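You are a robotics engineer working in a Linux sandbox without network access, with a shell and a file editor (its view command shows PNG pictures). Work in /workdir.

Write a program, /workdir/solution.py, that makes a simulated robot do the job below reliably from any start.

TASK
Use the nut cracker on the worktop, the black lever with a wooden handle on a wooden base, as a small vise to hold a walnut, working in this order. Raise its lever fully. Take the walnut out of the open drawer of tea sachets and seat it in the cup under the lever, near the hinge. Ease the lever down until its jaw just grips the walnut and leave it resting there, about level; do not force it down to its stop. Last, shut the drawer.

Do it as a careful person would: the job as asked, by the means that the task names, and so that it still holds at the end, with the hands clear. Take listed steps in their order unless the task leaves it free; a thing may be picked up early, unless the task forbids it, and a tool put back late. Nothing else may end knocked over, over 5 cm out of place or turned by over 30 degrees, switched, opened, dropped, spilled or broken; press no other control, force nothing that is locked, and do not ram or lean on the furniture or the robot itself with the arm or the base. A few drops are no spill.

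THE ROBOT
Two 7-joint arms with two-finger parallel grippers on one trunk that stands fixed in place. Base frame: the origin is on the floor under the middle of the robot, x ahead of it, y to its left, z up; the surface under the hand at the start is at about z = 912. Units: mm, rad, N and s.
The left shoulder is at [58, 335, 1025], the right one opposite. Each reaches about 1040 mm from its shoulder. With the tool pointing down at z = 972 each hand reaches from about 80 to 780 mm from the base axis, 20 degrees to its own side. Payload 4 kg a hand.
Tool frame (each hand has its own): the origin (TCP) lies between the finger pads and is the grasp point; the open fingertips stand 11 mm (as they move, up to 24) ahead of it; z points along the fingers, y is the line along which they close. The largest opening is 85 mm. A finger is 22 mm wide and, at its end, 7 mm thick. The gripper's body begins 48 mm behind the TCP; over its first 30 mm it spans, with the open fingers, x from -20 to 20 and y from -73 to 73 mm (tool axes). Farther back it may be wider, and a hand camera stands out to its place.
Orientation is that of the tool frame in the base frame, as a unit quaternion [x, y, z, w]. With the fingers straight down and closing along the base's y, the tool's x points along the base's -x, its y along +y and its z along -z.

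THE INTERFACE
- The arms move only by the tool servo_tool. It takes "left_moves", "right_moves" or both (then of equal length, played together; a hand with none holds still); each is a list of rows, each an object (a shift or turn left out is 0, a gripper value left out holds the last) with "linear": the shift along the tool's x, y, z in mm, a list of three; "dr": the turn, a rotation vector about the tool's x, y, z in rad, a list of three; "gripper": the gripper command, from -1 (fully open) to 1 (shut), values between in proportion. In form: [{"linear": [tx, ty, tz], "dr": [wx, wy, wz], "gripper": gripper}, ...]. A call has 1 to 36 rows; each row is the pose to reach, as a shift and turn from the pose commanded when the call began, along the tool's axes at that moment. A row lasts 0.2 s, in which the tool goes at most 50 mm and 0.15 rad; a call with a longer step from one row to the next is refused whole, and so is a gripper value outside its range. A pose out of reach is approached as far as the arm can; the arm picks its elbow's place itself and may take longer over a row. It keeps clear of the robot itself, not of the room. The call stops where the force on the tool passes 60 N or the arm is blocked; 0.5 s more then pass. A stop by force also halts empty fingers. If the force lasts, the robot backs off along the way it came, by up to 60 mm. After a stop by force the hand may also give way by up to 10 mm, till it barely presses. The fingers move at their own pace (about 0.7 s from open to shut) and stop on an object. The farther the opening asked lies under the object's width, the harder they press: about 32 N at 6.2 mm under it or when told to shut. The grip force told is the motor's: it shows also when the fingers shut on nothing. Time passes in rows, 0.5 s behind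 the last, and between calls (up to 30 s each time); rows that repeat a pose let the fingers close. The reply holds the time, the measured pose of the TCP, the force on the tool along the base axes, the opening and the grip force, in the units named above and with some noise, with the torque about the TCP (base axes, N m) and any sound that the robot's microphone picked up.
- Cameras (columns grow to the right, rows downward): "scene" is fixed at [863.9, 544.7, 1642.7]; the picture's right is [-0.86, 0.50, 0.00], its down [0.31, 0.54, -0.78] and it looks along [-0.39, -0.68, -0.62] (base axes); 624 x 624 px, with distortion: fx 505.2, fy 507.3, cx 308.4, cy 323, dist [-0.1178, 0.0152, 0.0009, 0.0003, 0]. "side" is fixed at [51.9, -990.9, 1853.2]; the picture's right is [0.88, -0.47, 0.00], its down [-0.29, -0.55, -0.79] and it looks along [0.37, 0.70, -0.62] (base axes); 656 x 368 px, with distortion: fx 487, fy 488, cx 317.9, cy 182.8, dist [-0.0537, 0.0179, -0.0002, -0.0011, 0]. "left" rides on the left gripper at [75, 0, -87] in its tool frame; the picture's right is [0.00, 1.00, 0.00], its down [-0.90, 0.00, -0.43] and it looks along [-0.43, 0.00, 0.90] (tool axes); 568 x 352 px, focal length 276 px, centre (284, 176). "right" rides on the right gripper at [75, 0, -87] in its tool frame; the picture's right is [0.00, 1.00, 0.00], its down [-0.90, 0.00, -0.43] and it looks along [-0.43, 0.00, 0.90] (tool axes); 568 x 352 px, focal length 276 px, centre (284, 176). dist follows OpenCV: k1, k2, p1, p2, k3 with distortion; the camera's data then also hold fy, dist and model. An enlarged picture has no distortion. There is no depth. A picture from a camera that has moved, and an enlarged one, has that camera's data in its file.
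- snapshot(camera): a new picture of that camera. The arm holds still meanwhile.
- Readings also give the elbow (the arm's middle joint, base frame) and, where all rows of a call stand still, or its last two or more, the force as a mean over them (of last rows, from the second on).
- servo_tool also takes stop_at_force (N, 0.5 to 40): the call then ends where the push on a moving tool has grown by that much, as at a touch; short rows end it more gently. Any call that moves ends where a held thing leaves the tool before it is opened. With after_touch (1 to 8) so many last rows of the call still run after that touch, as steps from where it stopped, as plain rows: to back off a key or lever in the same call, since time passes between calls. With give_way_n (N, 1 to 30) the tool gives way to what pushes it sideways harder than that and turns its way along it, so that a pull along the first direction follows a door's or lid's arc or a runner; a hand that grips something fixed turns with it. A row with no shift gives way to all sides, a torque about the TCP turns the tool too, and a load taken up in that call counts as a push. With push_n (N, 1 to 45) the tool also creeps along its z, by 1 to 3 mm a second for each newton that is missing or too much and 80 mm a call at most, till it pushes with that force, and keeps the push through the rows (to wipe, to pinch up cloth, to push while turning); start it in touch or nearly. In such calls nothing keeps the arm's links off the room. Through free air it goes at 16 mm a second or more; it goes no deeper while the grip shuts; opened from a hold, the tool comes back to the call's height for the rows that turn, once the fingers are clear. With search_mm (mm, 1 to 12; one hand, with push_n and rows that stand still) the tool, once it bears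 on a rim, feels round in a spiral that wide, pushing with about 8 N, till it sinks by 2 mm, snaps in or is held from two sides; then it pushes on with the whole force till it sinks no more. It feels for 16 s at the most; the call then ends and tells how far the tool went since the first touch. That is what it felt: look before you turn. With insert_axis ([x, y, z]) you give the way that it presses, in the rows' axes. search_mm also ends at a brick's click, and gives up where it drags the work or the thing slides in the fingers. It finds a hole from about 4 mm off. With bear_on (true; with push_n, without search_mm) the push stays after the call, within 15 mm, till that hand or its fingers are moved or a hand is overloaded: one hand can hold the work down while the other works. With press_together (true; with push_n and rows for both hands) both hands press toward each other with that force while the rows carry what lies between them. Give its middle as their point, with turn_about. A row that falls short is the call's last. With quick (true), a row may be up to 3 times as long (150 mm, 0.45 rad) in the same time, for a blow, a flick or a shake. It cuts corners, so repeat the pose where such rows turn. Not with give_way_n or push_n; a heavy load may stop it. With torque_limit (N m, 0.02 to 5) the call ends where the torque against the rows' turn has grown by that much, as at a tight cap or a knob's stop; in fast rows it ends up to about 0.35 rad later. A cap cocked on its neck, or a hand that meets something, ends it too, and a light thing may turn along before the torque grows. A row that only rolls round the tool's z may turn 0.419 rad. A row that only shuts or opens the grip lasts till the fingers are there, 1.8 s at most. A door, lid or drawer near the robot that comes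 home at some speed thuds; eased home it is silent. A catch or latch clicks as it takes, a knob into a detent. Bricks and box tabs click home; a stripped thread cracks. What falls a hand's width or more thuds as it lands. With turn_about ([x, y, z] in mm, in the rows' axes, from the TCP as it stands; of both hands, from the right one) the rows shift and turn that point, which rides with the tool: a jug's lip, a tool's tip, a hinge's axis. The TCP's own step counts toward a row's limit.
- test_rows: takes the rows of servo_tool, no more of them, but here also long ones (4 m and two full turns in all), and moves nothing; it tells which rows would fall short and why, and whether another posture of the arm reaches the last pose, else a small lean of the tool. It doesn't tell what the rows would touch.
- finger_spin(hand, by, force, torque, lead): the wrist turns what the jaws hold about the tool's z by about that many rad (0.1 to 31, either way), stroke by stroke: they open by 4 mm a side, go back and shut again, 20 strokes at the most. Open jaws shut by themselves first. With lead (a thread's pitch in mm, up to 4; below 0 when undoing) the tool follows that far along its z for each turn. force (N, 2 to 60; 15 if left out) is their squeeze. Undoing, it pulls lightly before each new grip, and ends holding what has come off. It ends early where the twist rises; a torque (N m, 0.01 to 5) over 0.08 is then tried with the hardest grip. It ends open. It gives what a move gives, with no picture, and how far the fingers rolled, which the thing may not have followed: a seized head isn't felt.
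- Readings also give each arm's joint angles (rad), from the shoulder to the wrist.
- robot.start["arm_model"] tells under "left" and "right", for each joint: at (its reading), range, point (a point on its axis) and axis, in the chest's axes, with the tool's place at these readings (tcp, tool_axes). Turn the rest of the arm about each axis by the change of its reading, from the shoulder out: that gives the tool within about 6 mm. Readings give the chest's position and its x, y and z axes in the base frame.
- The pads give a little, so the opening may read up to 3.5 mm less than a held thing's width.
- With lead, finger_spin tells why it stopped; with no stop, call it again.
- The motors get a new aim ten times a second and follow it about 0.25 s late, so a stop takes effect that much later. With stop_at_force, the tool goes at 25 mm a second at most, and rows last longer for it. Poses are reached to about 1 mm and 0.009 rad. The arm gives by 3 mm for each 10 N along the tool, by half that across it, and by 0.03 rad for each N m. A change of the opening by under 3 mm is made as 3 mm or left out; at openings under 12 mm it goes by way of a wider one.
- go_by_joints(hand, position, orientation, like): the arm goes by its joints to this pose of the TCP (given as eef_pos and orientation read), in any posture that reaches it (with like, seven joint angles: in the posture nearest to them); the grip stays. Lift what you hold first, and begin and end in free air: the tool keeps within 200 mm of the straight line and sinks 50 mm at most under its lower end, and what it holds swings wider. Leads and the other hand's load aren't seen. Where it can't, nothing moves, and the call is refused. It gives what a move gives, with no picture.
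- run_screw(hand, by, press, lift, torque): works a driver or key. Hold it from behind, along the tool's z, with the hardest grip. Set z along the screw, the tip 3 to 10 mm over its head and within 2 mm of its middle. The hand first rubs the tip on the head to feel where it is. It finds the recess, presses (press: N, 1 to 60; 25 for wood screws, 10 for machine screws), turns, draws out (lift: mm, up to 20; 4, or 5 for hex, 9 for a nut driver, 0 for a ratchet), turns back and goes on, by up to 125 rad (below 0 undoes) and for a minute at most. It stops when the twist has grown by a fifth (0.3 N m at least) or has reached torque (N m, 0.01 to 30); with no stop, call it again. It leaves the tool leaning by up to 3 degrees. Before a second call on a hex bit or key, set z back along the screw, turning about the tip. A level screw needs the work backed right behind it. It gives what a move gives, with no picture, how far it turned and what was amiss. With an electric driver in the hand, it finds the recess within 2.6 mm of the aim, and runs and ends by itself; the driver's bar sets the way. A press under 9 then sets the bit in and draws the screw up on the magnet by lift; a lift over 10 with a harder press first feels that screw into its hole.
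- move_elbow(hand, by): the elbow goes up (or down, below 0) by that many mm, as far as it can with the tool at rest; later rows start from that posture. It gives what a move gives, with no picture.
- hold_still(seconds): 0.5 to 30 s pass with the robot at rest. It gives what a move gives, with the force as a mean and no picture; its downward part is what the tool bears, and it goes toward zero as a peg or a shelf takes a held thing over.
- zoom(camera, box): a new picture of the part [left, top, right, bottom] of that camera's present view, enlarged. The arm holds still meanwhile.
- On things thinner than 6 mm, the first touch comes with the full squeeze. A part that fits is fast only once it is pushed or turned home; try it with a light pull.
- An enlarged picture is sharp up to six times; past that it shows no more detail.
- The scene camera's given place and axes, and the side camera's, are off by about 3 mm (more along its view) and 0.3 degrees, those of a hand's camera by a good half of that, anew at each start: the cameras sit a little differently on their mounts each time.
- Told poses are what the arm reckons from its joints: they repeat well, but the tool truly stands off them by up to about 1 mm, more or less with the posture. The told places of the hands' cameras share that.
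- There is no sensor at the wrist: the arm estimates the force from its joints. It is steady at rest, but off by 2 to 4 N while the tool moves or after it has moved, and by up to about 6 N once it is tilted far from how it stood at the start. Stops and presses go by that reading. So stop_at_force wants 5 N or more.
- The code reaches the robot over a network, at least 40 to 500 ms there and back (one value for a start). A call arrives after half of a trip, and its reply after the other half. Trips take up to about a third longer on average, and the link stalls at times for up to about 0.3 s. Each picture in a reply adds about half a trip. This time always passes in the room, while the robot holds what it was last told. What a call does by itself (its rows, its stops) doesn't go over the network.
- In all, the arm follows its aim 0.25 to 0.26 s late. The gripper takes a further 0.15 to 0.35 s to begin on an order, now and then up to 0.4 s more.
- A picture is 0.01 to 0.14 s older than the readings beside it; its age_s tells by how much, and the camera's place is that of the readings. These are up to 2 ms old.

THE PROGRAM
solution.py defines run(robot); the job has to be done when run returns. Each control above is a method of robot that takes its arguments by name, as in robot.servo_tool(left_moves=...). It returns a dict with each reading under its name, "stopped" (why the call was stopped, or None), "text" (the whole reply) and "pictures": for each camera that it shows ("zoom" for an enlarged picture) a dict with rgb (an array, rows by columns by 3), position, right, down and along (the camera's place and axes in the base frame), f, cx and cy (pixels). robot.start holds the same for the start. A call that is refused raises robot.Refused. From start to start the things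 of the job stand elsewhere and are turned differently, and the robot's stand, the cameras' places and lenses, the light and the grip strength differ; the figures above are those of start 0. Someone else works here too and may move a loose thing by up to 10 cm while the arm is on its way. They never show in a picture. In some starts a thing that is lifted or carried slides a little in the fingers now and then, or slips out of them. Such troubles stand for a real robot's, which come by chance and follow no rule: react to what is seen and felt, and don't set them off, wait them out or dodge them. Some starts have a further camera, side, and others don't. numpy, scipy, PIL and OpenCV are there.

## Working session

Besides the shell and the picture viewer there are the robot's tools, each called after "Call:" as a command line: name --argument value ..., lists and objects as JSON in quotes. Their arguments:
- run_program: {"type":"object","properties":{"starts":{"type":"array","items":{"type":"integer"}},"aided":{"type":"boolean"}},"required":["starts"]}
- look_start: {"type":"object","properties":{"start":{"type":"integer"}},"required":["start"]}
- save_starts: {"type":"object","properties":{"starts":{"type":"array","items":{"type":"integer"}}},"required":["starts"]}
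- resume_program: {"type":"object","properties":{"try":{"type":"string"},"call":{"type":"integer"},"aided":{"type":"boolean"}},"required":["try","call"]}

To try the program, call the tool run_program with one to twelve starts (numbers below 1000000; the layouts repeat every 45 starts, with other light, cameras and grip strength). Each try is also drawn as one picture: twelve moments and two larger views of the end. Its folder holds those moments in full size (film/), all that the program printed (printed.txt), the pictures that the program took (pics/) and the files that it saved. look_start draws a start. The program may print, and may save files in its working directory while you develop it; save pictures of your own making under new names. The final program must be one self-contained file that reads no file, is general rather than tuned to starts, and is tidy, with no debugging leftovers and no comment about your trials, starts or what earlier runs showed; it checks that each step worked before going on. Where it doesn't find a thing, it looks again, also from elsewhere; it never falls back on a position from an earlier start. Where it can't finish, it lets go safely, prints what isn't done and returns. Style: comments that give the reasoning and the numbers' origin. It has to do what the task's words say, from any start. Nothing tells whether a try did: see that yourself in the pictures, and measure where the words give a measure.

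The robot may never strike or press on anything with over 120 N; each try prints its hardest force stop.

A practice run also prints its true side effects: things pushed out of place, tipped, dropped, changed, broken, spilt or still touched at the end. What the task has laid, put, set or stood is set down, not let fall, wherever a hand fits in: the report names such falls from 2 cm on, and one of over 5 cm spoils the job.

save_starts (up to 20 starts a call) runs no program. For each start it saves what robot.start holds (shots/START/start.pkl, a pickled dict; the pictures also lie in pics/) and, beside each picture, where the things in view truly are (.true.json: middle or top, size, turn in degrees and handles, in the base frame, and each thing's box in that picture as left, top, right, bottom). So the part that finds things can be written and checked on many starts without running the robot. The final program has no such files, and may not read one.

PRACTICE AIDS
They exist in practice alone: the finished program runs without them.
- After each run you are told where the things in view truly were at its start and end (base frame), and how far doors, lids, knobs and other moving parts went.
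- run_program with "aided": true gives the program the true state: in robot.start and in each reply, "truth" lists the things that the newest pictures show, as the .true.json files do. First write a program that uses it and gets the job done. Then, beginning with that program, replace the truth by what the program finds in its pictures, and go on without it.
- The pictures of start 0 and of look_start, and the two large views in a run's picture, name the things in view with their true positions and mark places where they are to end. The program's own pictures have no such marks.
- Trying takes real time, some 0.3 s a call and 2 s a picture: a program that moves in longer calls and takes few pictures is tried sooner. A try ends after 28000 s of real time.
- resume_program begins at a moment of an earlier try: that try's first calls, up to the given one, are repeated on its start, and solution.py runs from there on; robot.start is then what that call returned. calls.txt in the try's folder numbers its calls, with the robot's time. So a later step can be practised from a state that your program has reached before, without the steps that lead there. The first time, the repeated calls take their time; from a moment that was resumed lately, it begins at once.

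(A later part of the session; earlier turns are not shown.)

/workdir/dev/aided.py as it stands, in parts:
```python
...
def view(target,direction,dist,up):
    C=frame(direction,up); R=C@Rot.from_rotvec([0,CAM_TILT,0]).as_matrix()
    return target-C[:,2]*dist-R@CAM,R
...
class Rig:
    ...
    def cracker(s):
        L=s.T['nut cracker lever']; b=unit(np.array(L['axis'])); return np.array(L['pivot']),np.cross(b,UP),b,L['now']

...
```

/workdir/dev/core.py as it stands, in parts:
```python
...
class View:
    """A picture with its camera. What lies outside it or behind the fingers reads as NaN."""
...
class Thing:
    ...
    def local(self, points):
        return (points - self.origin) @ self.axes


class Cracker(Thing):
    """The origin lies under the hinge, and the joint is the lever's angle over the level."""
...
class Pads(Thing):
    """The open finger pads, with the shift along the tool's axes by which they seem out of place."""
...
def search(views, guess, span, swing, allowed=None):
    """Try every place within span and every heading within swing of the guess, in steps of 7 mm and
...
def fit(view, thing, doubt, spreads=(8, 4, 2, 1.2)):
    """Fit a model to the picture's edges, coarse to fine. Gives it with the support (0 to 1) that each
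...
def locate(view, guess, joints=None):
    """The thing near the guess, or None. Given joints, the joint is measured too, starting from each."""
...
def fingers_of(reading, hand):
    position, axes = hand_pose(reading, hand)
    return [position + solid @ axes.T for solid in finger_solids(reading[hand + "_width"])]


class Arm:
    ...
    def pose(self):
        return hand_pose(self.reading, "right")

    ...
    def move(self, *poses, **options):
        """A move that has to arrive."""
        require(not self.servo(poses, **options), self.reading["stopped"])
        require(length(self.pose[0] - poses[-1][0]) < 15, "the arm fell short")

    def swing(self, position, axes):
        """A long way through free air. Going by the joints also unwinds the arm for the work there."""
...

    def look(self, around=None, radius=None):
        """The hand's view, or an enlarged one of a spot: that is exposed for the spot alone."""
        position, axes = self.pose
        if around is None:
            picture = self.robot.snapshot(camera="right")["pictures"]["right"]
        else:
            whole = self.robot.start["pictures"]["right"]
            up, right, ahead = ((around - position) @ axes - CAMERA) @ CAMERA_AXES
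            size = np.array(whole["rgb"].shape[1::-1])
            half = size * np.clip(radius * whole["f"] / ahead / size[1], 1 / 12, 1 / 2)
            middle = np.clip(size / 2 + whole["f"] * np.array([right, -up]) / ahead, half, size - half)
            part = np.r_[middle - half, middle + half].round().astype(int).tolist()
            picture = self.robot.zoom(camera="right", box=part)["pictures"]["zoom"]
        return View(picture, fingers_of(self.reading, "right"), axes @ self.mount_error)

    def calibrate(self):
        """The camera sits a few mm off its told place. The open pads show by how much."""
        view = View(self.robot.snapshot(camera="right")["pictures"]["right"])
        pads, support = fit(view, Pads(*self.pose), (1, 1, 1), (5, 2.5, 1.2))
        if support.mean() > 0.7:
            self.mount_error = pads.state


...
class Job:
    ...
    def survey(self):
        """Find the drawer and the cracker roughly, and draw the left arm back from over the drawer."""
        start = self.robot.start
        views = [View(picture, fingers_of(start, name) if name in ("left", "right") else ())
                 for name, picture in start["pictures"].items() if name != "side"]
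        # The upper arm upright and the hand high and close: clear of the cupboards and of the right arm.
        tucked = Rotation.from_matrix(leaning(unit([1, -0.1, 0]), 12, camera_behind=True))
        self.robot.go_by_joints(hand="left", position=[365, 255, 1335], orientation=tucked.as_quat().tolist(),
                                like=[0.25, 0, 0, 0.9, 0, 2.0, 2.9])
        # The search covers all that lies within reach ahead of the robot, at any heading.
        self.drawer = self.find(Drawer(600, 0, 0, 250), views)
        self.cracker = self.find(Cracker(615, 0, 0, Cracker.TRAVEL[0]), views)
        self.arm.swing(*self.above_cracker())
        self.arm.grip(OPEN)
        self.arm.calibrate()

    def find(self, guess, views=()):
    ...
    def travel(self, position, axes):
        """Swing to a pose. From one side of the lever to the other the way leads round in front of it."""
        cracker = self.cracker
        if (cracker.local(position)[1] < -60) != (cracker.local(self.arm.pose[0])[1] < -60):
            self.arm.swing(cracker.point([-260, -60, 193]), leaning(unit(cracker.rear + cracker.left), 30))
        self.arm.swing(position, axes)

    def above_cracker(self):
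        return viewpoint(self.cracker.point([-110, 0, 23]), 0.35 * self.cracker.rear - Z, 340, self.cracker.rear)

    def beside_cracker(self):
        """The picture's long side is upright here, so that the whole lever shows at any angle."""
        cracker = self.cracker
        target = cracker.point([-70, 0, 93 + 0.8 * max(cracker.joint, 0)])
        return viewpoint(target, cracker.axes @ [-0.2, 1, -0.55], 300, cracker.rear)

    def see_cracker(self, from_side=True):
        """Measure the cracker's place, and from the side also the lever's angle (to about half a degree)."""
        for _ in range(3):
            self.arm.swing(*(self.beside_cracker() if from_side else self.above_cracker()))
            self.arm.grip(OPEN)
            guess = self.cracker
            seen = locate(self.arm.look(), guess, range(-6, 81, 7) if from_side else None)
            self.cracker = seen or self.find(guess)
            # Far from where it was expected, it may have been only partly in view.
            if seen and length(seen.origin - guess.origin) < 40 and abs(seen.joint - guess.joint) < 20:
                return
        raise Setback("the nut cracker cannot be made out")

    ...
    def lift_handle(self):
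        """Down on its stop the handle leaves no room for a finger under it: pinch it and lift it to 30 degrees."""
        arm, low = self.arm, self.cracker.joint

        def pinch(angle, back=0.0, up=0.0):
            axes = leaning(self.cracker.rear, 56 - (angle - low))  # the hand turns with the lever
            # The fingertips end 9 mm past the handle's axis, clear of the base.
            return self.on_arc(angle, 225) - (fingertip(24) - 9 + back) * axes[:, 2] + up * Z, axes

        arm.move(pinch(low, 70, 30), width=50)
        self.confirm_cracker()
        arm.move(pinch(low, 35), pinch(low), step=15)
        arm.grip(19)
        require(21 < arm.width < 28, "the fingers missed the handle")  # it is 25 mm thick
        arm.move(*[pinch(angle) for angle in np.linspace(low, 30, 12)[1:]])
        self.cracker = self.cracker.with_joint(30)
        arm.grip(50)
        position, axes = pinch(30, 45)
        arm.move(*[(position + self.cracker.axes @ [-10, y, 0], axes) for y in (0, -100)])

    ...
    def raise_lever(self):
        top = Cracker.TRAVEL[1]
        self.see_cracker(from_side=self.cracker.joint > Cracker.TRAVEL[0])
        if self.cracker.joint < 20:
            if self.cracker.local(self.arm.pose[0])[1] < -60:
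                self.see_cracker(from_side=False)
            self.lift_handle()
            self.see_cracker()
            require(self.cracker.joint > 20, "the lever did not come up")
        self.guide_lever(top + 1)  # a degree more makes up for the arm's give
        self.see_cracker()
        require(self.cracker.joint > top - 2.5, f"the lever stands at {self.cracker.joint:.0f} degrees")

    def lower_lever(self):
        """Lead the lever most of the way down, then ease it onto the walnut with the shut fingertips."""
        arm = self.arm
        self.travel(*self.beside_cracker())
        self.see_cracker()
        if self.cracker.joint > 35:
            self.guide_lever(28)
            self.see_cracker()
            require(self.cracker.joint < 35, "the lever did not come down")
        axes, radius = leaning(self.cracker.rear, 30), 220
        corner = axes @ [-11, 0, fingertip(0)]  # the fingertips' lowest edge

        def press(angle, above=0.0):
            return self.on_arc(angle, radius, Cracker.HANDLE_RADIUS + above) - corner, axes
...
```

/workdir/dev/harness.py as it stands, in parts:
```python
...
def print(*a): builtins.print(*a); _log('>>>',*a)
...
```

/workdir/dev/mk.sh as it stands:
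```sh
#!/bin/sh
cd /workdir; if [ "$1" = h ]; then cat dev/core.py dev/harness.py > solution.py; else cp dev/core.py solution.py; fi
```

View /workdir/dev/o.png

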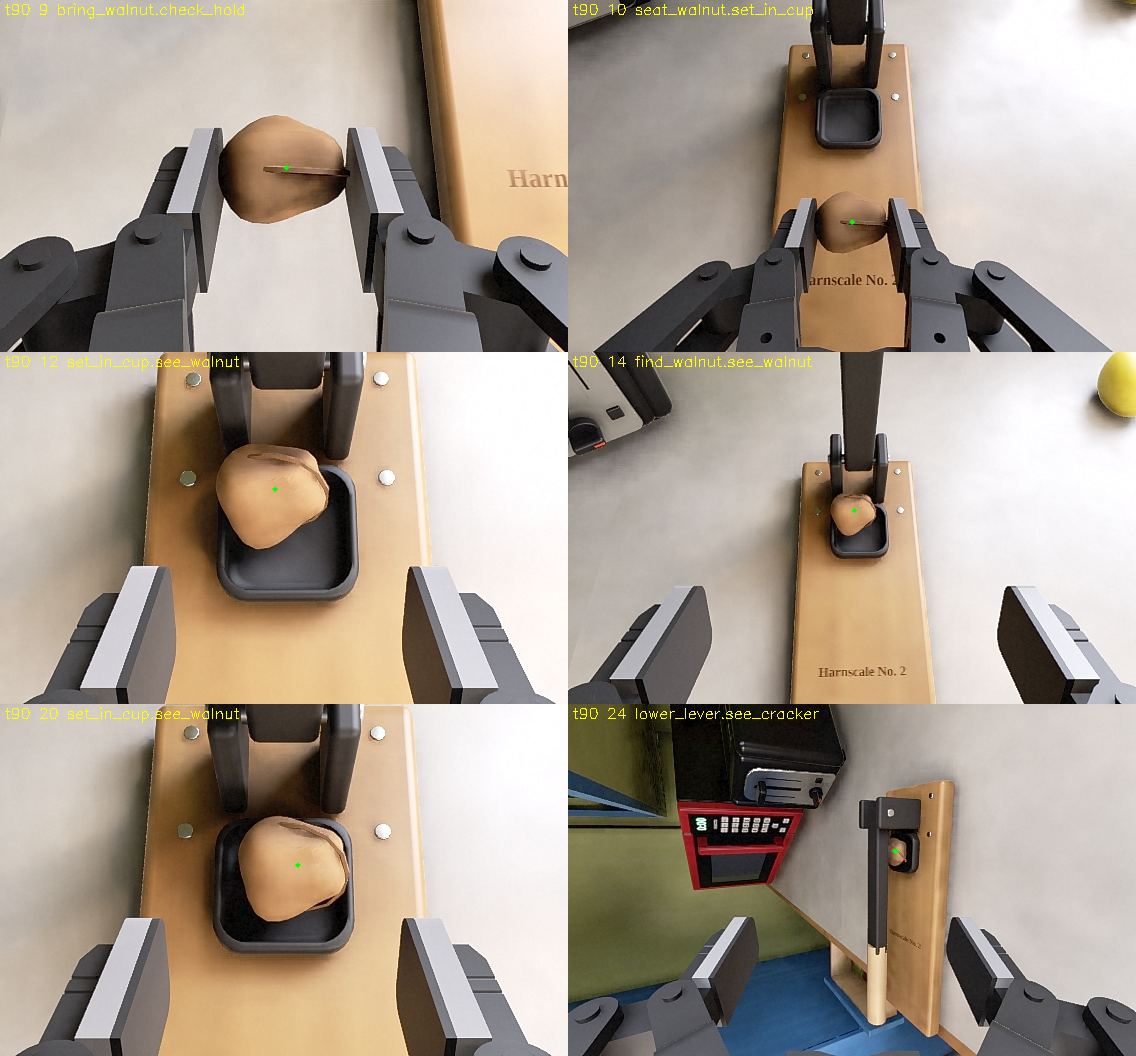

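```bash
cd /workdir; python3 - <<'E'
s=open('dev/core.py').read()
def rep(a,b):
    global s
    assert s.count(a)==1,(s.count(a),a); s=s.replace(a,b)
rep('''        self.arm.calibrate()
''','''        self.cracker = locate(self.arm.calibrate(), self.cracker) or self.cracker
''')
rep('''        view = View(self.robot.snapshot(camera="right")["pictures"]["right"])
        pads, support = fit(view, Pads(*self.pose), (1, 1, 1), (5, 2.5, 1.2))
        if support.mean() > 0.7:
            self.mount_error = pads.state
''','''        picture = self.robot.snapshot(camera="right")["pictures"]["right"]
        pads, support = fit(View(picture), Pads(*self.pose), (1, 1, 1), (5, 2.5, 1.2))
        if support.mean() > 0.7:
            self.mount_error = pads.state
        return self.view(picture)
''')
rep('''        return View(picture, fingers_of(self.reading, "right"), axes @ self.mount_error)
''','''        return self.view(picture)
''')
rep('''    def look(self, around=None''','''    def view(self, picture):
        return View(picture, fingers_of(self.reading, "right"), self.pose[1] @ self.mount_error)

    def look(self, around=None''')
rep('''    def see_cracker(self, from_side=True):
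        """Measure the cracker's place, and from the side also the lever's angle (to about half a degree)."""
        for _ in range(3):
            self.arm.swing(*(self.beside_cracker() if from_side else self.above_cracker()))
''','''    def see_cracker(self):
        """Measure the cracker's place and the lever's angle from the side."""
        for _ in range(3):
            self.travel(*self.beside_cracker())
''')
rep('''range(-6, 81, 7) if from_side else None)''','''range(-6, 81, 7))''')
rep('''        arm.move(pinch(low, 70, 30), width=50)
''','''        arm.swing(*self.above_cracker())
        arm.move(pinch(low, 70, 30), width=50)
''')
rep('''        self.see_cracker(from_side=self.cracker.joint > Cracker.TRAVEL[0])
        if self.cracker.joint < 20:
            if self.cracker.local(self.arm.pose[0])[1] < -60:
                self.see_cracker(from_side=False)
''','''        self.see_cracker()
        if self.cracker.joint < 20:
''')
rep('''        self.travel(*self.beside_cracker())
        self.see_cracker()
        if self.cracker.joint > 35''','''        self.see_cracker()
        if self.cracker.joint > 35''')
rep('''        if (cracker.local(position)[1] < -60) != (cracker.local(self.arm.pose[0])[1] < -60):
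''','''        sides = cracker.local(np.array([self.arm.pose[0], position]))[:, 1]
        if sides.min() < -60 and sides.max() > 60:
''')
open('dev/core.py','w').write(s)
E
cat > dev/sm.py <<'E'
import sys,re,glob
for d in sorted(sum([glob.glob('runs/'+a+'*') for a in sys.argv[1:]],[])):
    try: L=open(d+'/out.txt').read().split('\n')
    except FileNotFoundError: continue
    print('==',d[5:],end=' '); who=''; sup=[];sure=[]; notes=[]; cup=None
    for l in L:
        if l.startswith('  pic'): who=l.split()[0]+' '+l.split()[-1].split('.')[-1]+'<'+l.split()[-1].split('.')[0]
        elif l.startswith('    '):
            m=re.search(r'err (\S+) (\S+)',l); e=max(abs(float(m[1])),abs(float(m[2]))) if m else 0
            s=re.search(r'sup(\S+)',l); u=re.search(r'sure(\S+)',l); j=re.search(r'err.* j(\S+)',l)
            if s: sup.append(float(s[1]))
            if u: sure.append(float(u[1]))
            bad='NONE' in l or (e>4.5 and 'drawer' not in l) or e>9 or (s and float(s[1])<0.77) or (u and float(u[1])<0.76) or (j and abs(float(j[1]))>(1.2 if 'cracker' in l else 12))
            if bad: notes.append(who+':'+l[3:])
        elif l.startswith(('>>>','REF')) and 'Done' not in l: notes.append(l[:150])
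        elif l[:2] in('se','go'):
            if ('stopped' in l or 'block' in l) and 'as much as' not in l or ("['" in l and 'shut_drawer' not in l) : notes.append(re.sub(r' q\[.*?\]','',l)[:230])
    print('minsup %.2f minsure %.2f'%(min(sup or [0]),min(sure or [0])),[l[4:9]+l[41:47] for l in L if 'Done' in l or 'Not done' in l])
    for n in notes: print('     ',n)
E
dev/mk.sh h
```

```text
(no output)
```

Call:
run_program --starts '[92,93,94,95,96,97,98,99,100,101,102,103]' --aided true

```text
start 92: the program ran to its end; ended at 295 s after 115 calls; force stops 0; side effects: none; picture: runs/011_start92/film.png
truly, at the start (base frame, mm): nut cracker lever middle [632.0, -198.0, 961.0], turned to -6.0 degrees (shut -6.0, open 80.0); walnut middle [689.0, 178.0, 766.0], turned 133.0 degrees; nut cracker cup top [697.0, -262.0, 935.0], turned -135.0 degrees; toaster drawer middle [705.0, 138.0, 771.0], slid to 250.0 (shut 0.0, open 340.0)
truly, at the end (base frame, mm): nut cracker lever middle [633.0, -199.0, 974.0], turned to -0.6 degrees (shut -6.0, open 80.0); walnut middle [697.0, -262.0, 951.0], turned 86.0 degrees; nut cracker cup top [698.0, -263.0, 935.0], turned -135.0 degrees; toaster drawer middle [882.0, -38.0, 771.0], slid to -0.0 (shut 0.0, open 340.0); tea sachet middle [756.0, -14.0, 749.0], turned -132.0 degrees; tea sachet middle [807.0, 37.0, 749.0], turned -135.0 degrees; tea sachet middle [856.0, 89.0, 749.0], turned -134.0 degrees; nut cracker middle [648.0, -214.0, 950.0], turned -135.0 degrees; tea sachet middle [812.0, -72.0, 749.0], turned -131.0 degrees
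truly, parts that move: nut cracker lever turns from -6 (shut) to 80 (open) degrees: -6 at the start, -6 to 80 on the way, -0.6 at the end; toaster drawer slides from 0 (shut) to 340 (open) mm: 250 at the start, -0 to 250 on the way, -0 at the end; dishwasher heavy button slides from 0 (shut) to 2 (open) mm: -0 at the start, -0 to -0 on the way, -0 at the end; browning dial turns from 0 (shut) to 180 (open) degrees: 90 at the start, 90 to 90 on the way, 90 at the end; dishwasher normal button slides from 0 (shut) to 2 (open) mm: -0 at the start, -0 to -0 on the way, -0 at the end; dishwasher quick button slides from 0 (shut) to 2 (open) mm: -0 at the start, -0 to -0 on the way, -0 at the end; microwave potato key slides from 0 (shut) to 2 (open) mm: -0 at the start, -0 to -0 on the way, -0 at the end; microwave soup key slides from 0 (shut) to 2 (open) mm: -0 at the start, -0 to -0 on the way, -0 at the end
Could not seat the walnut in the cup at this attempt: the walnut lies beside the cup's middle.
Done: the lever rests on the walnut at -0.4 degrees, and the drawer is shut.

start 93: the program ran to its end; ended at 281 s after 89 calls; force stops 0; side effects: none; picture: runs/011_start93/film.png
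truly, at the start (base frame, mm): nut cracker lever middle [606.0, -323.0, 961.0], turned to -6.0 degrees (shut -6.0, open 80.0); walnut middle [739.0, 156.0, 765.0], turned 174.0 degrees; nut cracker cup top [670.0, -387.0, 935.0], turned -135.0 degrees; toaster drawer middle [705.0, 138.0, 771.0], slid to 250.0 (shut 0.0, open 340.0)
truly, at the end (base frame, mm): nut cracker lever middle [588.0, -346.0, 974.0], turned to -0.6 degrees (shut -6.0, open 80.0); walnut middle [662.0, -409.0, 951.0], turned 162.0 degrees; nut cracker cup top [662.0, -400.0, 935.0], turned -126.0 degrees; toaster drawer middle [882.0, -38.0, 771.0], slid to -0.0 (shut 0.0, open 340.0); tea sachet middle [755.0, -12.0, 749.0], turned -132.0 degrees; tea sachet middle [806.0, 39.0, 749.0], turned -135.0 degrees; tea sachet middle [855.0, 91.0, 749.0], turned -134.0 degrees; tea sachet middle [811.0, -71.0, 749.0], turned -131.0 degrees; tea sachet middle [861.0, -20.0, 749.0], turned -133.0 degrees
truly, parts that move: nut cracker lever turns from -6 (shut) to 80 (open) degrees: -6 at the start, -6 to 80 on the way, -0.6 at the end; toaster drawer slides from 0 (shut) to 340 (open) mm: 250 at the start, -0 to 250 on the way, -0 at the end; dishwasher heavy button slides from 0 (shut) to 2 (open) mm: -0 at the start, -0 to -0 on the way, -0 at the end; dishwasher normal button slides from 0 (shut) to 2 (open) mm: -0 at the start, -0 to -0 on the way, -0 at the end; dishwasher quick button slides from 0 (shut) to 2 (open) mm: -0 at the start, -0 to -0 on the way, -0 at the end; toaster cancel button slides from 0 (shut) to 2 (open) mm: -0 at the start, -0 to -0 on the way, -0 at the end; browning dial turns from 0 (shut) to 180 (open) degrees: 90 at the start, 90 to 90 on the way, 90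 at the end; dishwasher cancel button slides from 0 (shut) to 2 (open) mm: -0 at the start, -0 to -0 on the way, -0 at the end
Done: the lever rests on the walnut at -0.6 degrees, and the drawer is shut.

start 94: the program ran to its end; ended at 269 s after 109 calls; force stops 0; side effects: none; picture: runs/011_start94/film.png
truly, at the start (base frame, mm): nut cracker lever middle [534.0, -322.0, 961.0], turned to -6.0 degrees (shut -6.0, open 80.0); walnut middle [752.0, 124.0, 766.0], turned -133.0 degrees; nut cracker cup top [598.0, -386.0, 935.0], turned -135.0 degrees; toaster drawer middle [705.0, 68.0, 771.0], slid to 250.0 (shut 0.0, open 340.0); tea sachet middle [576.0, 96.0, 749.0], turned -132.0 degrees; tea sachet middle [627.0, 147.0, 749.0], turned -135.0 degrees; tea sachet middle [676.0, 199.0, 749.0], turned -134.0 degrees; tea sachet middle [632.0, 38.0, 749.0], turned -131.0 degrees
truly, at the end (base frame, mm): nut cracker lever middle [534.0, -320.0, 974.0], turned to -0.4 degrees (shut -6.0, open 80.0); walnut middle [602.0, -386.0, 951.0], turned 154.0 degrees; nut cracker cup top [599.0, -385.0, 935.0], turned -135.0 degrees; toaster drawer middle [882.0, -109.0, 771.0], slid to -0.0 (shut 0.0, open 340.0); tea sachet middle [761.0, -89.0, 749.0], turned -132.0 degrees; tea sachet middle [812.0, -38.0, 749.0], turned -135.0 degrees; tea sachet middle [861.0, 14.0, 749.0], turned -134.0 degrees; dishwasher heavy button middle [459.0, -254.0, 806.0], slid to -0.0 (shut 0.0, open 2.0); tea sachet middle [818.0, -148.0, 749.0], turned -131.0 degrees
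truly, parts that move: nut cracker lever turns from -6 (shut) to 80 (open) degrees: -6 at the start, -6 to 80 on the way, -0.4 at the end; toaster drawer slides from 0 (shut) to 340 (open) mm: 250 at the start, -0 to 250 on the way, -0 at the end; dishwasher heavy button slides from 0 (shut) to 2 (open) mm: -0 at the start, -0 to -0 on the way, -0 at the end; dishwasher normal button slides from 0 (shut) to 2 (open) mm: -0 at the start, -0 to -0 on the way, -0 at the end; dishwasher quick button slides from 0 (shut) to 2 (open) mm: -0 at the start, -0 to -0 on the way, -0 at the end; dishwasher cancel button slides from 0 (shut) to 2 (open) mm: -0 at the start, -0 to -0 on the way, -0 at the end; dishwasher start button slides from 0 (shut) to 2 (open) mm: -0 at the start, -0 to -0 on the way, -0 at the end; browning dial turns from 0 (shut) to 180 (open) degrees: 90 at the start, 90 to 90 on the way, 90 at the end
Could not seat the walnut in the cup at this attempt: the walnut is no longer there.
Could not seat the walnut in the cup at this attempt: the walnut is no longer there.
Done: the lever rests on the walnut at -0.6 degrees, and the drawer is shut.

start 95: the program ran to its end; ended at 203 s after 76 calls; force stops 0; side effects: none; picture: runs/011_start95/film.png
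truly, at the start (base frame, mm): nut cracker lever middle [609.0, -326.0, 961.0], turned to -6.0 degrees (shut -6.0, open 80.0); walnut middle [761.0, 206.0, 766.0], turned -111.0 degrees; nut cracker cup top [673.0, -390.0, 935.0], turned -135.0 degrees; toaster drawer middle [705.0, 138.0, 771.0], slid to 250.0 (shut 0.0, open 340.0)
truly, at the end (base frame, mm): nut cracker lever middle [689.0, -405.0, 1108.0], turned to 80.0 degrees (shut -6.0, open 80.0); walnut middle [761.0, 206.0, 766.0], turned -111.0 degrees; nut cracker cup top [674.0, -391.0, 935.0], turned -135.0 degrees; toaster drawer middle [705.0, 138.0, 771.0], slid to 250.0 (shut 0.0, open 340.0); tea sachet middle [685.0, 160.0, 749.0], turned -132.0 degrees; tea sachet middle [632.0, 109.0, 749.0], turned -131.0 degrees; tea sachet middle [690.0, 53.0, 749.0], turned -138.0 degrees; tea sachet middle [742.0, 102.0, 749.0], turned -131.0 degrees; tea sachet middle [627.0, 218.0, 749.0], turned -135.0 degrees; tea sachet middle [576.0, 167.0, 749.0], turned -132.0 degrees; tea sachet middle [735.0, 210.0, 749.0], turned -137.0 degrees; tea sachet middle [792.0, 152.0, 749.0], turned -132.0 degrees; tea sachet middle [676.0, 270.0, 749.0], turned -134.0 degrees; microwave four key middle [979.0, -11.0, 1030.0], slid to -0.0 (shut 0.0, open 2.0); microwave seven key middle [979.0, -11.0, 1008.0], slid to -0.0 (shut 0.0, open 2.0); microwave potato key middle [974.0, -32.0, 1098.0], slid to -0.0 (shut 0.0, open 2.0)
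truly, parts that move: nut cracker lever turns from -6 (shut) to 80 (open) degrees: -6 at the start, -6 to 80 on the way, 80 at the end; toaster drawer slides from 0 (shut) to 340 (open) mm: 250 at the start, 250 to 250 on the way, 250 at the end; dishwasher heavy button slides from 0 (shut) to 2 (open) mm: -0 at the start, -0 to -0 on the way, -0 at the end; dishwasher normal button slides from 0 (shut) to 2 (open) mm: -0 at the start, -0 to -0 on the way, -0 at the end; dishwasher quick button slides from 0 (shut) to 2 (open) mm: -0 at the start, -0 to -0 on the way, -0 at the end; browning dial turns from 0 (shut) to 180 (open) degrees: 90 at the start, 90 to 90 on the way, 90 at the end; dishwasher cancel button slides from 0 (shut) to 2 (open) mm: -0 at the start, -0 to -0 on the way, -0 at the end; dishwasher start button slides from 0 (shut) to 2 (open) mm: -0 at the start, -0 to -0 on the way, -0 at the end
Could not seat the walnut in the cup at this attempt: the walnut is no longer there.
Could not seat the walnut in the cup at this attempt: the walnut is no longer there.
Could not seat the walnut in the cup at this attempt: the walnut is no longer there.
Could not seat the walnut in the cup at this attempt: the walnut is no longer there.
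Could not seat the walnut in the cup at this attempt: the walnut is no longer there.
Not done: seat the walnut in the cup; ease the lever onto the walnut; shut the drawer.

start 96: the program ran to its end; ended at 338 s after 158 calls; force stops 0; side effects: none; picture: runs/011_start96/film.png
truly, at the start (base frame, mm): nut cracker lever middle [647.0, -183.0, 961.0], turned to -6.0 degrees (shut -6.0, open 80.0); walnut middle [735.0, 126.0, 766.0], turned -97.0 degrees; nut cracker cup top [711.0, -247.0, 935.0], turned -135.0 degrees; toaster drawer middle [705.0, 138.0, 771.0], slid to 250.0 (shut 0.0, open 340.0)
truly, at the end (base frame, mm): nut cracker lever middle [646.0, -184.0, 967.0], turned to -3.5 degrees (shut -6.0, open 80.0); walnut middle [712.0, -251.0, 950.0], turned -122.0 degrees; nut cracker cup top [711.0, -248.0, 935.0], turned -135.0 degrees; toaster drawer middle [705.0, 138.0, 771.0], slid to 250.0 (shut 0.0, open 340.0); nut cracker middle [661.0, -199.0, 950.0], turned -135.0 degrees; dishwasher heavy button middle [459.0, -183.0, 806.0], slid to -0.0 (shut 0.0, open 2.0); dishwasher normal button middle [431.0, -211.0, 806.0], slid to -0.0 (shut 0.0, open 2.0); dishwasher quick button middle [402.0, -240.0, 806.0], slid to -0.0 (shut 0.0, open 2.0); browning dial middle [871.0, -209.0, 954.0], turned to 90.0 degrees (shut 0.0, open 180.0); tea sachet middle [690.0, 53.0, 749.0], turned -138.0 degrees; tea sachet middle [632.0, 109.0, 749.0], turned -131.0 degrees; dishwasher cancel button middle [346.0, -296.0, 806.0], slid to -0.0 (shut 0.0, open 2.0); tea sachet middle [576.0, 167.0, 749.0], turned -132.0 degrees; microwave pizza key middle [969.0, -53.0, 1098.0], slid to -0.0 (shut 0.0, open 2.0); tea sachet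 middle [742.0, 102.0, 749.0], turned -131.0 degrees; small pull-out board middle [916.0, -72.0, 858.0], slid to 0.0 (shut 0.0, open 300.0)
truly, parts that move: nut cracker lever turns from -6 (shut) to 80 (open) degrees: -6 at the start, -6 to 80 on the way, -3.5 at the end; toaster drawer slides from 0 (shut) to 340 (open) mm: 250 at the start, 250 to 250 on the way, 250 at the end; browning dial turns from 0 (shut) to 180 (open) degrees: 90 at the start, 90 to 90 on the way, 90 at the end; dishwasher heavy button slides from 0 (shut) to 2 (open) mm: -0 at the start, -0 to -0 on the way, -0 at the end; dishwasher normal button slides from 0 (shut) to 2 (open) mm: -0 at the start, -0 to -0 on the way, -0 at the end; microwave pizza key slides from 0 (shut) to 2 (open) mm: -0 at the start, -0 to -0 on the way, -0 at the end; microwave potato key slides from 0 (shut) to 2 (open) mm: -0 at the start, -0 to -0 on the way, -0 at the end; dishwasher quick button slides from 0 (shut) to 2 (open) mm: -0 at the start, -0 to -0 on the way, -0 at the end
Could not seat the walnut in the cup at this attempt: the walnut lies beside the cup's middle.
Could not seat the walnut in the cup at this attempt: the walnut lies beside the cup's middle.
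Could not ease the lever onto the walnut at this attempt: the jaw met no walnut.
Could not ease the lever onto the walnut at this attempt: the jaw met no walnut.
Could not ease the lever onto the walnut at this attempt: the jaw met no walnut.
Could not ease the lever onto the walnut at this attempt: the jaw met no walnut.
Could not ease the lever onto the walnut at this attempt: the jaw met no walnut.
Not done: ease the lever onto the walnut; shut the drawer.

start 97: the program ran to its end; ended at 265 s after 101 calls; force stops 0; side effects: none; picture: runs/011_start97/film.png
truly, at the start (base frame, mm): nut cracker lever middle [642.0, -260.0, 961.0], turned to -6.0 degrees (shut -6.0, open 80.0); walnut middle [674.0, 79.0, 766.0], turned -167.0 degrees; nut cracker cup top [706.0, -324.0, 935.0], turned -135.0 degrees; toaster drawer middle [705.0, 68.0, 771.0], slid to 250.0 (shut 0.0, open 340.0); tea sachet middle [576.0, 96.0, 749.0], turned -132.0 degrees; tea sachet middle [627.0, 147.0, 749.0], turned -135.0 degrees; tea sachet middle [676.0, 199.0, 749.0], turned -134.0 degrees; tea sachet middle [632.0, 38.0, 749.0], turned -131.0 degrees
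truly, at the end (base frame, mm): nut cracker lever middle [634.0, -271.0, 975.0], turned to -0.1 degrees (shut -6.0, open 80.0); walnut middle [702.0, -340.0, 951.0], turned 178.0 degrees; nut cracker cup top [703.0, -331.0, 935.0], turned -131.0 degrees; toaster drawer middle [882.0, -109.0, 771.0], slid to -0.0 (shut 0.0, open 340.0); tea sachet middle [760.0, -88.0, 749.0], turned -131.0 degrees; tea sachet middle [813.0, -39.0, 749.0], turned -135.0 degrees; tea sachet middle [862.0, 13.0, 749.0], turned -134.0 degrees; dishwasher heavy button middle [459.0, -254.0, 806.0], slid to -0.0 (shut 0.0, open 2.0); nut cracker middle [650.0, -285.0, 950.0], turned -131.0 degrees; dishwasher normal button middle [431.0, -282.0, 806.0], slid to -0.0 (shut 0.0, open 2.0); tea sachet middle [817.0, -147.0, 749.0], turned -130.0 degrees
truly, parts that move: nut cracker lever turns from -6 (shut) to 80 (open) degrees: -6 at the start, -6 to 80 on the way, -0.1 at the end; toaster drawer slides from 0 (shut) to 340 (open) mm: 250 at the start, -0 to 250 on the way, -0 at the end; browning dial turns from 0 (shut) to 180 (open) degrees: 90 at the start, 90 to 90 on the way, 90 at the end; dishwasher heavy button slides from 0 (shut) to 2 (open) mm: -0 at the start, -0 to -0 on the way, -0 at the end; dishwasher normal button slides from 0 (shut) to 2 (open) mm: -0 at the start, -0 to -0 on the way, -0 at the end; dishwasher quick button slides from 0 (shut) to 2 (open) mm: -0 at the start, -0 to -0 on the way, -0 at the end; microwave pizza key slides from 0 (shut) to 2 (open) mm: -0 at the start, -0 to -0 on the way, -0 at the end; microwave reheat key slides from 0 (shut) to 2 (open) mm: -0 at the start, -0 to -0 on the way, -0 at the end
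Could not ease the lever onto the walnut at this attempt: the jaw met no walnut.
Done: the lever rests on the walnut at -0.3 degrees, and the drawer is shut.

start 98: the program ran to its end; ended at 271 s after 92 calls; force stops 0; side effects: none; picture: runs/011_start98/film.png
truly, at the start (base frame, mm): nut cracker lever middle [497.0, -333.0, 961.0], turned to -6.0 degrees (shut -6.0, open 80.0); walnut middle [701.0, 156.0, 766.0], turned -111.0 degrees; nut cracker cup top [561.0, -397.0, 935.0], turned -135.0 degrees; toaster drawer middle [705.0, 138.0, 771.0], slid to 250.0 (shut 0.0, open 340.0); nut cracker middle [512.0, -348.0, 950.0], turned -135.0 degrees
truly, at the end (base frame, mm): nut cracker lever middle [498.0, -330.0, 974.0], turned to -0.4 degrees (shut -6.0, open 80.0); walnut middle [564.0, -394.0, 951.0], turned -138.0 degrees; nut cracker cup top [563.0, -396.0, 935.0], turned -135.0 degrees; toaster drawer middle [882.0, -38.0, 771.0], slid to -0.0 (shut 0.0, open 340.0); tea sachet middle [757.0, -15.0, 749.0], turned -132.0 degrees; tea sachet middle [808.0, 36.0, 749.0], turned -135.0 degrees; tea sachet middle [858.0, 88.0, 749.0], turned -134.0 degrees; tea sachet middle [814.0, -73.0, 749.0], turned -131.0 degrees
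truly, parts that move: nut cracker lever turns from -6 (shut) to 80 (open) degrees: -6 at the start, -6 to 80 on the way, -0.4 at the end; toaster drawer slides from 0 (shut) to 340 (open) mm: 250 at the start, -0 to 250 on the way, -0 at the end; dishwasher quick button slides from 0 (shut) to 2 (open) mm: -0 at the start, -0 to -0 on the way, -0 at the end; dishwasher normal button slides from 0 (shut) to 2 (open) mm: -0 at the start, -0 to -0 on the way, -0 at the end; dishwasher heavy button slides from 0 (shut) to 2 (open) mm: -0 at the start, -0 to -0 on the way, -0 at the end; dishwasher cancel button slides from 0 (shut) to 2 (open) mm: -0 at the start, -0 to -0 on the way, -0 at the end; dishwasher start button slides from 0 (shut) to 2 (open) mm: -0 at the start, -0 to -0 on the way, -0 at the end; browning dial turns from 0 (shut) to 180 (open) degrees: 90 at the start, 90 to 90 on the way, 90 at the end
Done: the lever rests on the walnut at -0.6 degrees, and the drawer is shut.

start 99: the program ran to its end; ended at 267 s after 89 calls; force stops 0; side effects: none; picture: runs/011_start99/film.png
truly, at the start (base frame, mm): nut cracker lever middle [649.0, -366.0, 961.0], turned to -6.0 degrees (shut -6.0, open 80.0); walnut middle [707.0, 153.0, 766.0], turned 81.0 degrees; nut cracker cup top [713.0, -430.0, 935.0], turned -135.0 degrees; toaster drawer middle [705.0, 138.0, 771.0], slid to 250.0 (shut 0.0, open 340.0)
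truly, at the end (base frame, mm): nut cracker lever middle [633.0, -380.0, 974.0], turned to -0.5 degrees (shut -6.0, open 80.0); walnut middle [695.0, -437.0, 951.0], turned 70.0 degrees; nut cracker cup top [704.0, -437.0, 935.0], turned -129.0 degrees; toaster drawer middle [882.0, -38.0, 771.0], slid to -0.0 (shut 0.0, open 340.0); tea sachet middle [760.0, -17.0, 749.0], turned -132.0 degrees; tea sachet middle [812.0, 33.0, 749.0], turned -135.0 degrees; tea sachet middle [863.0, 83.0, 749.0], turned -134.0 degrees; tea sachet middle [816.0, -75.0, 749.0], turned -131.0 degrees
truly, parts that move: nut cracker lever turns from -6 (shut) to 80 (open) degrees: -6 at the start, -6 to 80 on the way, -0.5 at the end; toaster drawer slides from 0 (shut) to 340 (open) mm: 250 at the start, -0 to 250 on the way, -0 at the end; browning dial turns from 0 (shut) to 180 (open) degrees: 90 at the start, 90 to 90 on the way, 90 at the end; dishwasher heavy button slides from 0 (shut) to 2 (open) mm: -0 at the start, -0 to -0 on the way, -0 at the end; dishwasher normal button slides from 0 (shut) to 2 (open) mm: -0 at the start, -0 to -0 on the way, -0 at the end; dishwasher quick button slides from 0 (shut) to 2 (open) mm: -0 at the start, -0 to -0 on the way, -0 at the end; toaster lever slides from 0 (shut) to 62 (open) mm: -0 at the start, -0 to -0 on the way, -0 at the end; dishwasher cancel button slides from 0 (shut) to 2 (open) mm: -0 at the start, -0 to -0 on the way, -0 at the end
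Done: the lever rests on the walnut at -0.6 degrees, and the drawer is shut.

start 100: the program ran to its end; ended at 241 s after 89 calls; force stops 0; side effects: none; picture: runs/011_start100/film.png
truly, at the start (base frame, mm): nut cracker lever middle [528.0, -246.0, 961.0], turned to -6.0 degrees (shut -6.0, open 80.0); walnut middle [721.0, 218.0, 766.0], turned 142.0 degrees; nut cracker cup top [593.0, -310.0, 935.0], turned -135.0 degrees; toaster drawer middle [705.0, 138.0, 771.0], slid to 250.0 (shut 0.0, open 340.0); nut cracker middle [543.0, -260.0, 950.0], turned -135.0 degrees
truly, at the end (base frame, mm): nut cracker lever middle [528.0, -245.0, 974.0], turned to -0.4 degrees (shut -6.0, open 80.0); walnut middle [594.0, -307.0, 951.0], turned 70.0 degrees; nut cracker cup top [593.0, -310.0, 935.0], turned -135.0 degrees; toaster drawer middle [882.0, -38.0, 771.0], slid to -0.0 (shut 0.0, open 340.0); tea sachet middle [757.0, -15.0, 749.0], turned -132.0 degrees; tea sachet middle [808.0, 36.0, 749.0], turned -135.0 degrees; tea sachet middle [857.0, 88.0, 749.0], turned -134.0 degrees; dishwasher heavy button middle [459.0, -183.0, 806.0], slid to -0.0 (shut 0.0, open 2.0); tea sachet middle [814.0, -73.0, 749.0], turned -131.0 degrees; dishwasher normal button middle [431.0, -211.0, 806.0], slid to -0.0 (shut 0.0, open 2.0)
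truly, parts that move: nut cracker lever turns from -6 (shut) to 80 (open) degrees: -6 at the start, -6 to 80 on the way, -0.4 at the end; toaster drawer slides from 0 (shut) to 340 (open) mm: 250 at the start, -0 to 250 on the way, -0 at the end; dishwasher heavy button slides from 0 (shut) to 2 (open) mm: -0 at the start, -0 to -0 on the way, -0 at the end; dishwasher normal button slides from 0 (shut) to 2 (open) mm: -0 at the start, -0 to -0 on the way, -0 at the end; dishwasher quick button slides from 0 (shut) to 2 (open) mm: -0 at the start, -0 to -0 on the way, -0 at the end; dishwasher cancel button slides from 0 (shut) to 2 (open) mm: -0 at the start, -0 to -0 on the way, -0 at the end; dishwasher start button slides from 0 (shut) to 2 (open) mm: -0 at the start, -0 to -0 on the way, -0 at the end; browning dial turns from 0 (shut) to 180 (open) degrees: 90 at the start, 90 to 90 on the way, 90 at the end
Done: the lever rests on the walnut at -0.5 degrees, and the drawer is shut.

start 101: the program ran to its end; ended at 273 s after 89 calls; force stops 0; side effects: none; picture: runs/011_start101/film.png
truly, at the start (base frame, mm): nut cracker lever middle [594.0, -237.0, 961.0], turned to -6.0 degrees (shut -6.0, open 80.0); walnut middle [724.0, 113.0, 766.0], turned 109.0 degrees; nut cracker cup top [658.0, -301.0, 935.0], turned -135.0 degrees; toaster drawer middle [705.0, 138.0, 771.0], slid to 250.0 (shut 0.0, open 340.0)
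truly, at the end (base frame, mm): nut cracker lever middle [594.0, -235.0, 974.0], turned to -0.4 degrees (shut -6.0, open 80.0); walnut middle [657.0, -298.0, 951.0], turned 82.0 degrees; nut cracker cup top [658.0, -300.0, 935.0], turned -135.0 degrees; toaster drawer middle [882.0, -38.0, 771.0], slid to -0.0 (shut 0.0, open 340.0); tea sachet middle [759.0, -17.0, 749.0], turned -132.0 degrees; tea sachet middle [811.0, 34.0, 749.0], turned -135.0 degrees; tea sachet middle [860.0, 86.0, 749.0], turned -134.0 degrees; dishwasher heavy button middle [459.0, -183.0, 806.0], slid to -0.0 (shut 0.0, open 2.0); tea sachet middle [816.0, -75.0, 749.0], turned -131.0 degrees; dishwasher normal button middle [431.0, -211.0, 806.0], slid to -0.0 (shut 0.0, open 2.0)
truly, parts that move: nut cracker lever turns from -6 (shut) to 80 (open) degrees: -6 at the start, -6 to 80 on the way, -0.4 at the end; toaster drawer slides from 0 (shut) to 340 (open) mm: 250 at the start, -0 to 250 on the way, -0 at the end; dishwasher heavy button slides from 0 (shut) to 2 (open) mm: -0 at the start, -0 to -0 on the way, -0 at the end; dishwasher normal button slides from 0 (shut) to 2 (open) mm: -0 at the start, -0 to -0 on the way, -0 at the end; dishwasher quick button slides from 0 (shut) to 2 (open) mm: -0 at the start, -0 to -0 on the way, -0 at the end; browning dial turns from 0 (shut) to 180 (open) degrees: 90 at the start, 90 to 90 on the way, 90 at the end; dishwasher cancel button slides from 0 (shut) to 2 (open) mm: -0 at the start, -0 to -0 on the way, -0 at the end; dishwasher start button slides from 0 (shut) to 2 (open) mm: -0 at the start, -0 to -0 on the way, -0 at the end
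Done: the lever rests on the walnut at -0.5 degrees, and the drawer is shut.

start 102: the program ran to its end; ended at 191 s after 76 calls; force stops 0; side effects: none; picture: runs/011_start102/film.png
truly, at the start (base frame, mm): nut cracker lever middle [597.0, -234.0, 961.0], turned to -6.0 degrees (shut -6.0, open 80.0); walnut middle [735.0, 229.0, 766.0], turned -66.0 degrees; nut cracker cup top [661.0, -298.0, 935.0], turned -135.0 degrees; toaster drawer middle [705.0, 138.0, 771.0], slid to 250.0 (shut 0.0, open 340.0)
truly, at the end (base frame, mm): nut cracker lever middle [677.0, -313.0, 1108.0], turned to 80.0 degrees (shut -6.0, open 80.0); walnut middle [735.0, 229.0, 766.0], turned -66.0 degrees; nut cracker cup top [663.0, -298.0, 935.0], turned -135.0 degrees; toaster drawer middle [705.0, 138.0, 771.0], slid to 250.0 (shut 0.0, open 340.0); tea sachet middle [685.0, 160.0, 749.0], turned -132.0 degrees; tea sachet middle [632.0, 109.0, 749.0], turned -131.0 degrees; tea sachet middle [627.0, 218.0, 749.0], turned -135.0 degrees; tea sachet middle [576.0, 167.0, 749.0], turned -132.0 degrees; tea sachet middle [735.0, 210.0, 749.0], turned -137.0 degrees; tea sachet middle [742.0, 102.0, 749.0], turned -131.0 degrees; tea sachet middle [690.0, 53.0, 749.0], turned -138.0 degrees; tea sachet middle [676.0, 270.0, 749.0], turned -134.0 degrees; tea sachet middle [792.0, 152.0, 749.0], turned -132.0 degrees; microwave soup key middle [974.0, -32.0, 1075.0], slid to -0.0 (shut 0.0, open 2.0); microwave potato key middle [974.0, -32.0, 1098.0], slid to -0.0 (shut 0.0, open 2.0); microwave three key middle [969.0, -53.0, 1053.0], slid to -0.0 (shut 0.0, open 2.0)
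truly, parts that move: nut cracker lever turns from -6 (shut) to 80 (open) degrees: -6 at the start, -6 to 80 on the way, 80 at the end; toaster drawer slides from 0 (shut) to 340 (open) mm: 250 at the start, 250 to 250 on the way, 250 at the end; dishwasher heavy button slides from 0 (shut) to 2 (open) mm: -0 at the start, -0 to -0 on the way, -0 at the end; dishwasher normal button slides from 0 (shut) to 2 (open) mm: -0 at the start, -0 to -0 on the way, -0 at the end; dishwasher quick button slides from 0 (shut) to 2 (open) mm: -0 at the start, -0 to -0 on the way, -0 at the end; browning dial turns from 0 (shut) to 180 (open) degrees: 90 at the start, 90 to 90 on the way, 90 at the end; dishwasher cancel button slides from 0 (shut) to 2 (open) mm: -0 at the start, -0 to -0 on the way, -0 at the end; dishwasher start button slides from 0 (shut) to 2 (open) mm: -0 at the start, -0 to -0 on the way, -0 at the end
Could not seat the walnut in the cup at this attempt: the walnut is no longer there.
Could not seat the walnut in the cup at this attempt: the walnut is no longer there.
Could not seat the walnut in the cup at this attempt: the walnut is no longer there.
Could not seat the walnut in the cup at this attempt: the walnut is no longer there.
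Could not seat the walnut in the cup at this attempt: the walnut is no longer there.
Not done: seat the walnut in the cup; ease the lever onto the walnut; shut the drawer.

start 103: the program ran to its end; ended at 184 s after 100 calls; force stops 0; side effects: none; picture: runs/011_start103/film.png
truly, at the start (base frame, mm): nut cracker lever middle [618.0, -335.0, 961.0], turned to -6.0 degrees (shut -6.0, open 80.0); walnut middle [704.0, 161.0, 766.0], turned 60.0 degrees; nut cracker cup top [682.0, -400.0, 935.0], turned -135.0 degrees; toaster drawer middle [705.0, 138.0, 771.0], slid to 250.0 (shut 0.0, open 340.0)
truly, at the end (base frame, mm): nut cracker lever middle [700.0, -415.0, 1108.0], turned to 80.0 degrees (shut -6.0, open 80.0); walnut middle [680.0, -393.0, 952.0], turned 29.0 degrees; nut cracker cup top [685.0, -401.0, 935.0], turned -135.0 degrees; toaster drawer middle [705.0, 138.0, 771.0], slid to 250.0 (shut 0.0, open 340.0); nut cracker middle [635.0, -351.0, 950.0], turned -135.0 degrees; toaster cancel button middle [873.0, -240.0, 957.0], slid to -0.0 (shut 0.0, open 2.0); browning dial middle [871.0, -209.0, 954.0], turned to 90.0 degrees (shut 0.0, open 180.0); plate easel middle [830.0, -446.0, 1346.0], turned -165.0 degrees; dishwasher heavy button middle [459.0, -183.0, 806.0], slid to -0.0 (shut 0.0, open 2.0); dishwasher normal button middle [431.0, -211.0, 806.0], slid to -0.0 (shut 0.0, open 2.0); toaster lever middle [969.0, -235.0, 1029.0], slid to -0.0 (shut 0.0, open 62.0); painted plate middle [826.0, -430.0, 1374.0], turned -165.0 degrees; lemon middle [609.0, -708.0, 935.0], turned -133.0 degrees; toaster middle [1004.0, -244.0, 1003.0], turned -105.0 degrees; cereal bowl middle [955.0, -240.0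, 1311.0], turned -135.0 degrees; cereal bowl middle [955.0, -240.0, 1331.0], turned -135.0 degrees
truly, parts that move: nut cracker lever turns from -6 (shut) to 80 (open) degrees: -6 at the start, -6 to 80 on the way, 80 at the end; toaster drawer slides from 0 (shut) to 340 (open) mm: 250 at the start, 250 to 250 on the way, 250 at the end; dishwasher heavy button slides from 0 (shut) to 2 (open) mm: -0 at the start, -0 to -0 on the way, -0 at the end; dishwasher normal button slides from 0 (shut) to 2 (open) mm: -0 at the start, -0 to -0 on the way, -0 at the end; dishwasher quick button slides from 0 (shut) to 2 (open) mm: -0 at the start, -0 to -0 on the way, -0 at the end; dishwasher cancel button slides from 0 (shut) to 2 (open) mm: -0 at the start, -0 to -0 on the way, -0 at the end; browning dial turns from 0 (shut) to 180 (open) degrees: 90 at the start, 90 to 90 on the way, 90 at the end; dishwasher start button slides from 0 (shut) to 2 (open) mm: -0 at the start, -0 to -0 on the way, -0 at the end
Could not seat the walnut in the cup at this attempt: the walnut lies beside the cup's middle.
Could not seat the walnut in the cup at this attempt: the fingers missed the walnut.
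Could not seat the walnut in the cup at this attempt: the fingers missed the walnut.
Could not seat the walnut in the cup at this attempt: the fingers missed the walnut.
Could not seat the walnut in the cup at this attempt: the fingers missed the walnut.
Not done: seat the walnut in the cup; ease the lever onto the walnut; shut the drawer.
```

```bash
cd /workdir; python3 dev/sm.py 011 | cut -c1-150 | awk '!(/>>>/)' | awk '{k=$2$3$4$5$6$7} /^==/{n=0} n++<7'
```

```text
== 011_start100 minsup 0.74 minsure 0.78 ['Done:t -0.5']
      pic2 confirm_cracker<lift_handle: nut cracker 683 201 h-44.7 j-6.2 sup0.74 err 0.4 0.5 h0.3 j-0.2 (true -6.0)
      pic9 check_hold<bring_walnut: nut 554 307 967 sure0.80 err 0.7 -5.1 -1.1
== 011_start101 minsup 0.80 minsure 0.67 ['Done:t -0.5']
      pic2 confirm_cracker<lift_handle: locate NONE nut cracker
      pic9 check_hold<bring_walnut: nut 561 360 968 sure0.67 err 1.9 -4.7 -0.1
      pic18 see_drawer<shut_drawer: drawer 443 495 h-44.7 j8.9 sup0.80 err -0.3 -101.8 j8.9
== 011_start102 minsup 0.83 minsure 0.62 ['Not d ease ']
      pic8 see_walnut<pick_walnut: nut 357 682 767 sure0.69 err -0.5 0.8 0.6
      pic12 see_walnut<pick_walnut: nut 357 683 767 sure0.65 err -0.5 0.9 0.5
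      pic16 see_walnut<pick_walnut: nut 358 683 767 sure0.67 err -0.1 1.4 0.7
      pic20 see_walnut<pick_walnut: nut 358 682 767 sure0.69 err -0.3 0.7 0.5
      pic24 see_walnut<pick_walnut: nut 357 682 766 sure0.62 err -0.5 0.5 0.5
== 011_start103 minsup 0.81 minsure 0.85 ['Not d ease ']
== 011_start92 minsup 0.78 minsure -0.33 ['Done:t -0.4']
      pic9 check_hold<bring_walnut: nut 563 412 967 sure0.42 err 0.7 -4.5 -0.1
      pic17 check_hold<bring_walnut: nut 617 310 984 sure-0.33 err 20.3 -2.3 2.4
      pic26 see_drawer<shut_drawer: drawer 444 409 h-44.6 j8.9 sup0.81 err 0.7 -187.9 j8.9
== 011_start93 minsup 0.77 minsure 0.57 ['Done:t -0.6']
      pic9 check_hold<bring_walnut: nut 565 312 967 sure0.57 err 1.8 0.2 2.2
== 011_start94 minsup 0.74 minsure 0.53 ['Done:t -0.6']
      pic2 confirm_cracker<lift_handle: nut cracker 742 151 h-44.7 j-6.4 sup0.74 err 2.0 1.4 h0.3 j-0.4 (true -6.0)
      pic8 see_walnut<pick_walnut: nut 446 618 768 sure0.53 err 1.8 -1.5 2.3
      pic12 see_walnut<pick_walnut: nut 446 618 768 sure0.53 err 1.5 -1.0 1.7
      pic17 check_hold<bring_walnut: nut 618 258 969 sure0.70 err 2.8 -2.7 1.5
== 011_start95 minsup 0.81 minsure 0.40 ['Not d ease ']
      pic7 see_walnut<pick_walnut: nut 390 683 766 sure0.73 err -2.0 -0.5 0.4
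      pic8 see_walnut<pick_walnut: nut 390 683 767 sure0.61 err -2.0 -1.1 0.9
      pic12 see_walnut<pick_walnut: nut 390 683 768 sure0.40 err -2.1 -0.7 1.5
      pic15 see_walnut<pick_walnut: nut 391 683 767 sure0.75 err -1.8 -0.5 0.8
      pic16 see_walnut<pick_walnut: nut 391 683 768 sure0.48 err -1.7 -0.3 1.7
      pic19 see_walnut<pick_walnut: nut 390 683 767 sure0.74 err -2.0 -0.5 0.8
== 011_start96 minsup 0.76 minsure 0.01 ['Not dnut; s']
      pic2 confirm_cracker<lift_handle: locate NONE nut cracker
      pic17 check_hold<bring_walnut: nut 593 326 981 sure0.01 err -5.2 -5.1 -2.0
      pic19 confirm_cracker<set_in_cup: nut cracker 722 327 h-44.5 j79.9 sup0.76 err 0.1 -0.1 h0.1 j-0.1 (true 80.0)
      pic25 check_hold<bring_walnut: nut 611 320 983 sure0.10 err 13.9 -0.0 4.4
      REFUSED go_by_joints it found no way there; nothing moved
== 011_start97 minsup 0.77 minsure 0.81 ['Done:t -0.3']
      pic2 confirm_cracker<lift_handle: locate NONE nut cracker
      pic8 see_walnut<pick_walnut: nut 421 526 767 sure0.81 err 0.6 -6.1 0.8
      pic15 confirm_cracker<lower_lever: locate NONE nut cracker
      pic21 see_drawer<shut_drawer: drawer 493 458 h-44.6 j-21.0 sup0.81 err -1.1 -89.0 j-21.0
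== 011_start98 minsup 0.77 minsure 0.85 ['Done:t -0.6']
      pic4 confirm_cracker<lift_handle: locate NONE nut cracker
      pic17 confirm_cracker<lower_lever: nut cracker 721 117 h-45.5 j28.0 sup0.77 err -0.1 -0.7 h-0.1 j28.2 (true -0.2)
== 011_start99 minsup 0.78 minsure 0.78 ['Done:t -0.6']
      pic15 confirm_cracker<lower_lever: nut cracker 848 194 h-38.8 j27.9 sup0.83 err -1.7 -0.2 h0.1 j1.8 (true 26.1)
```

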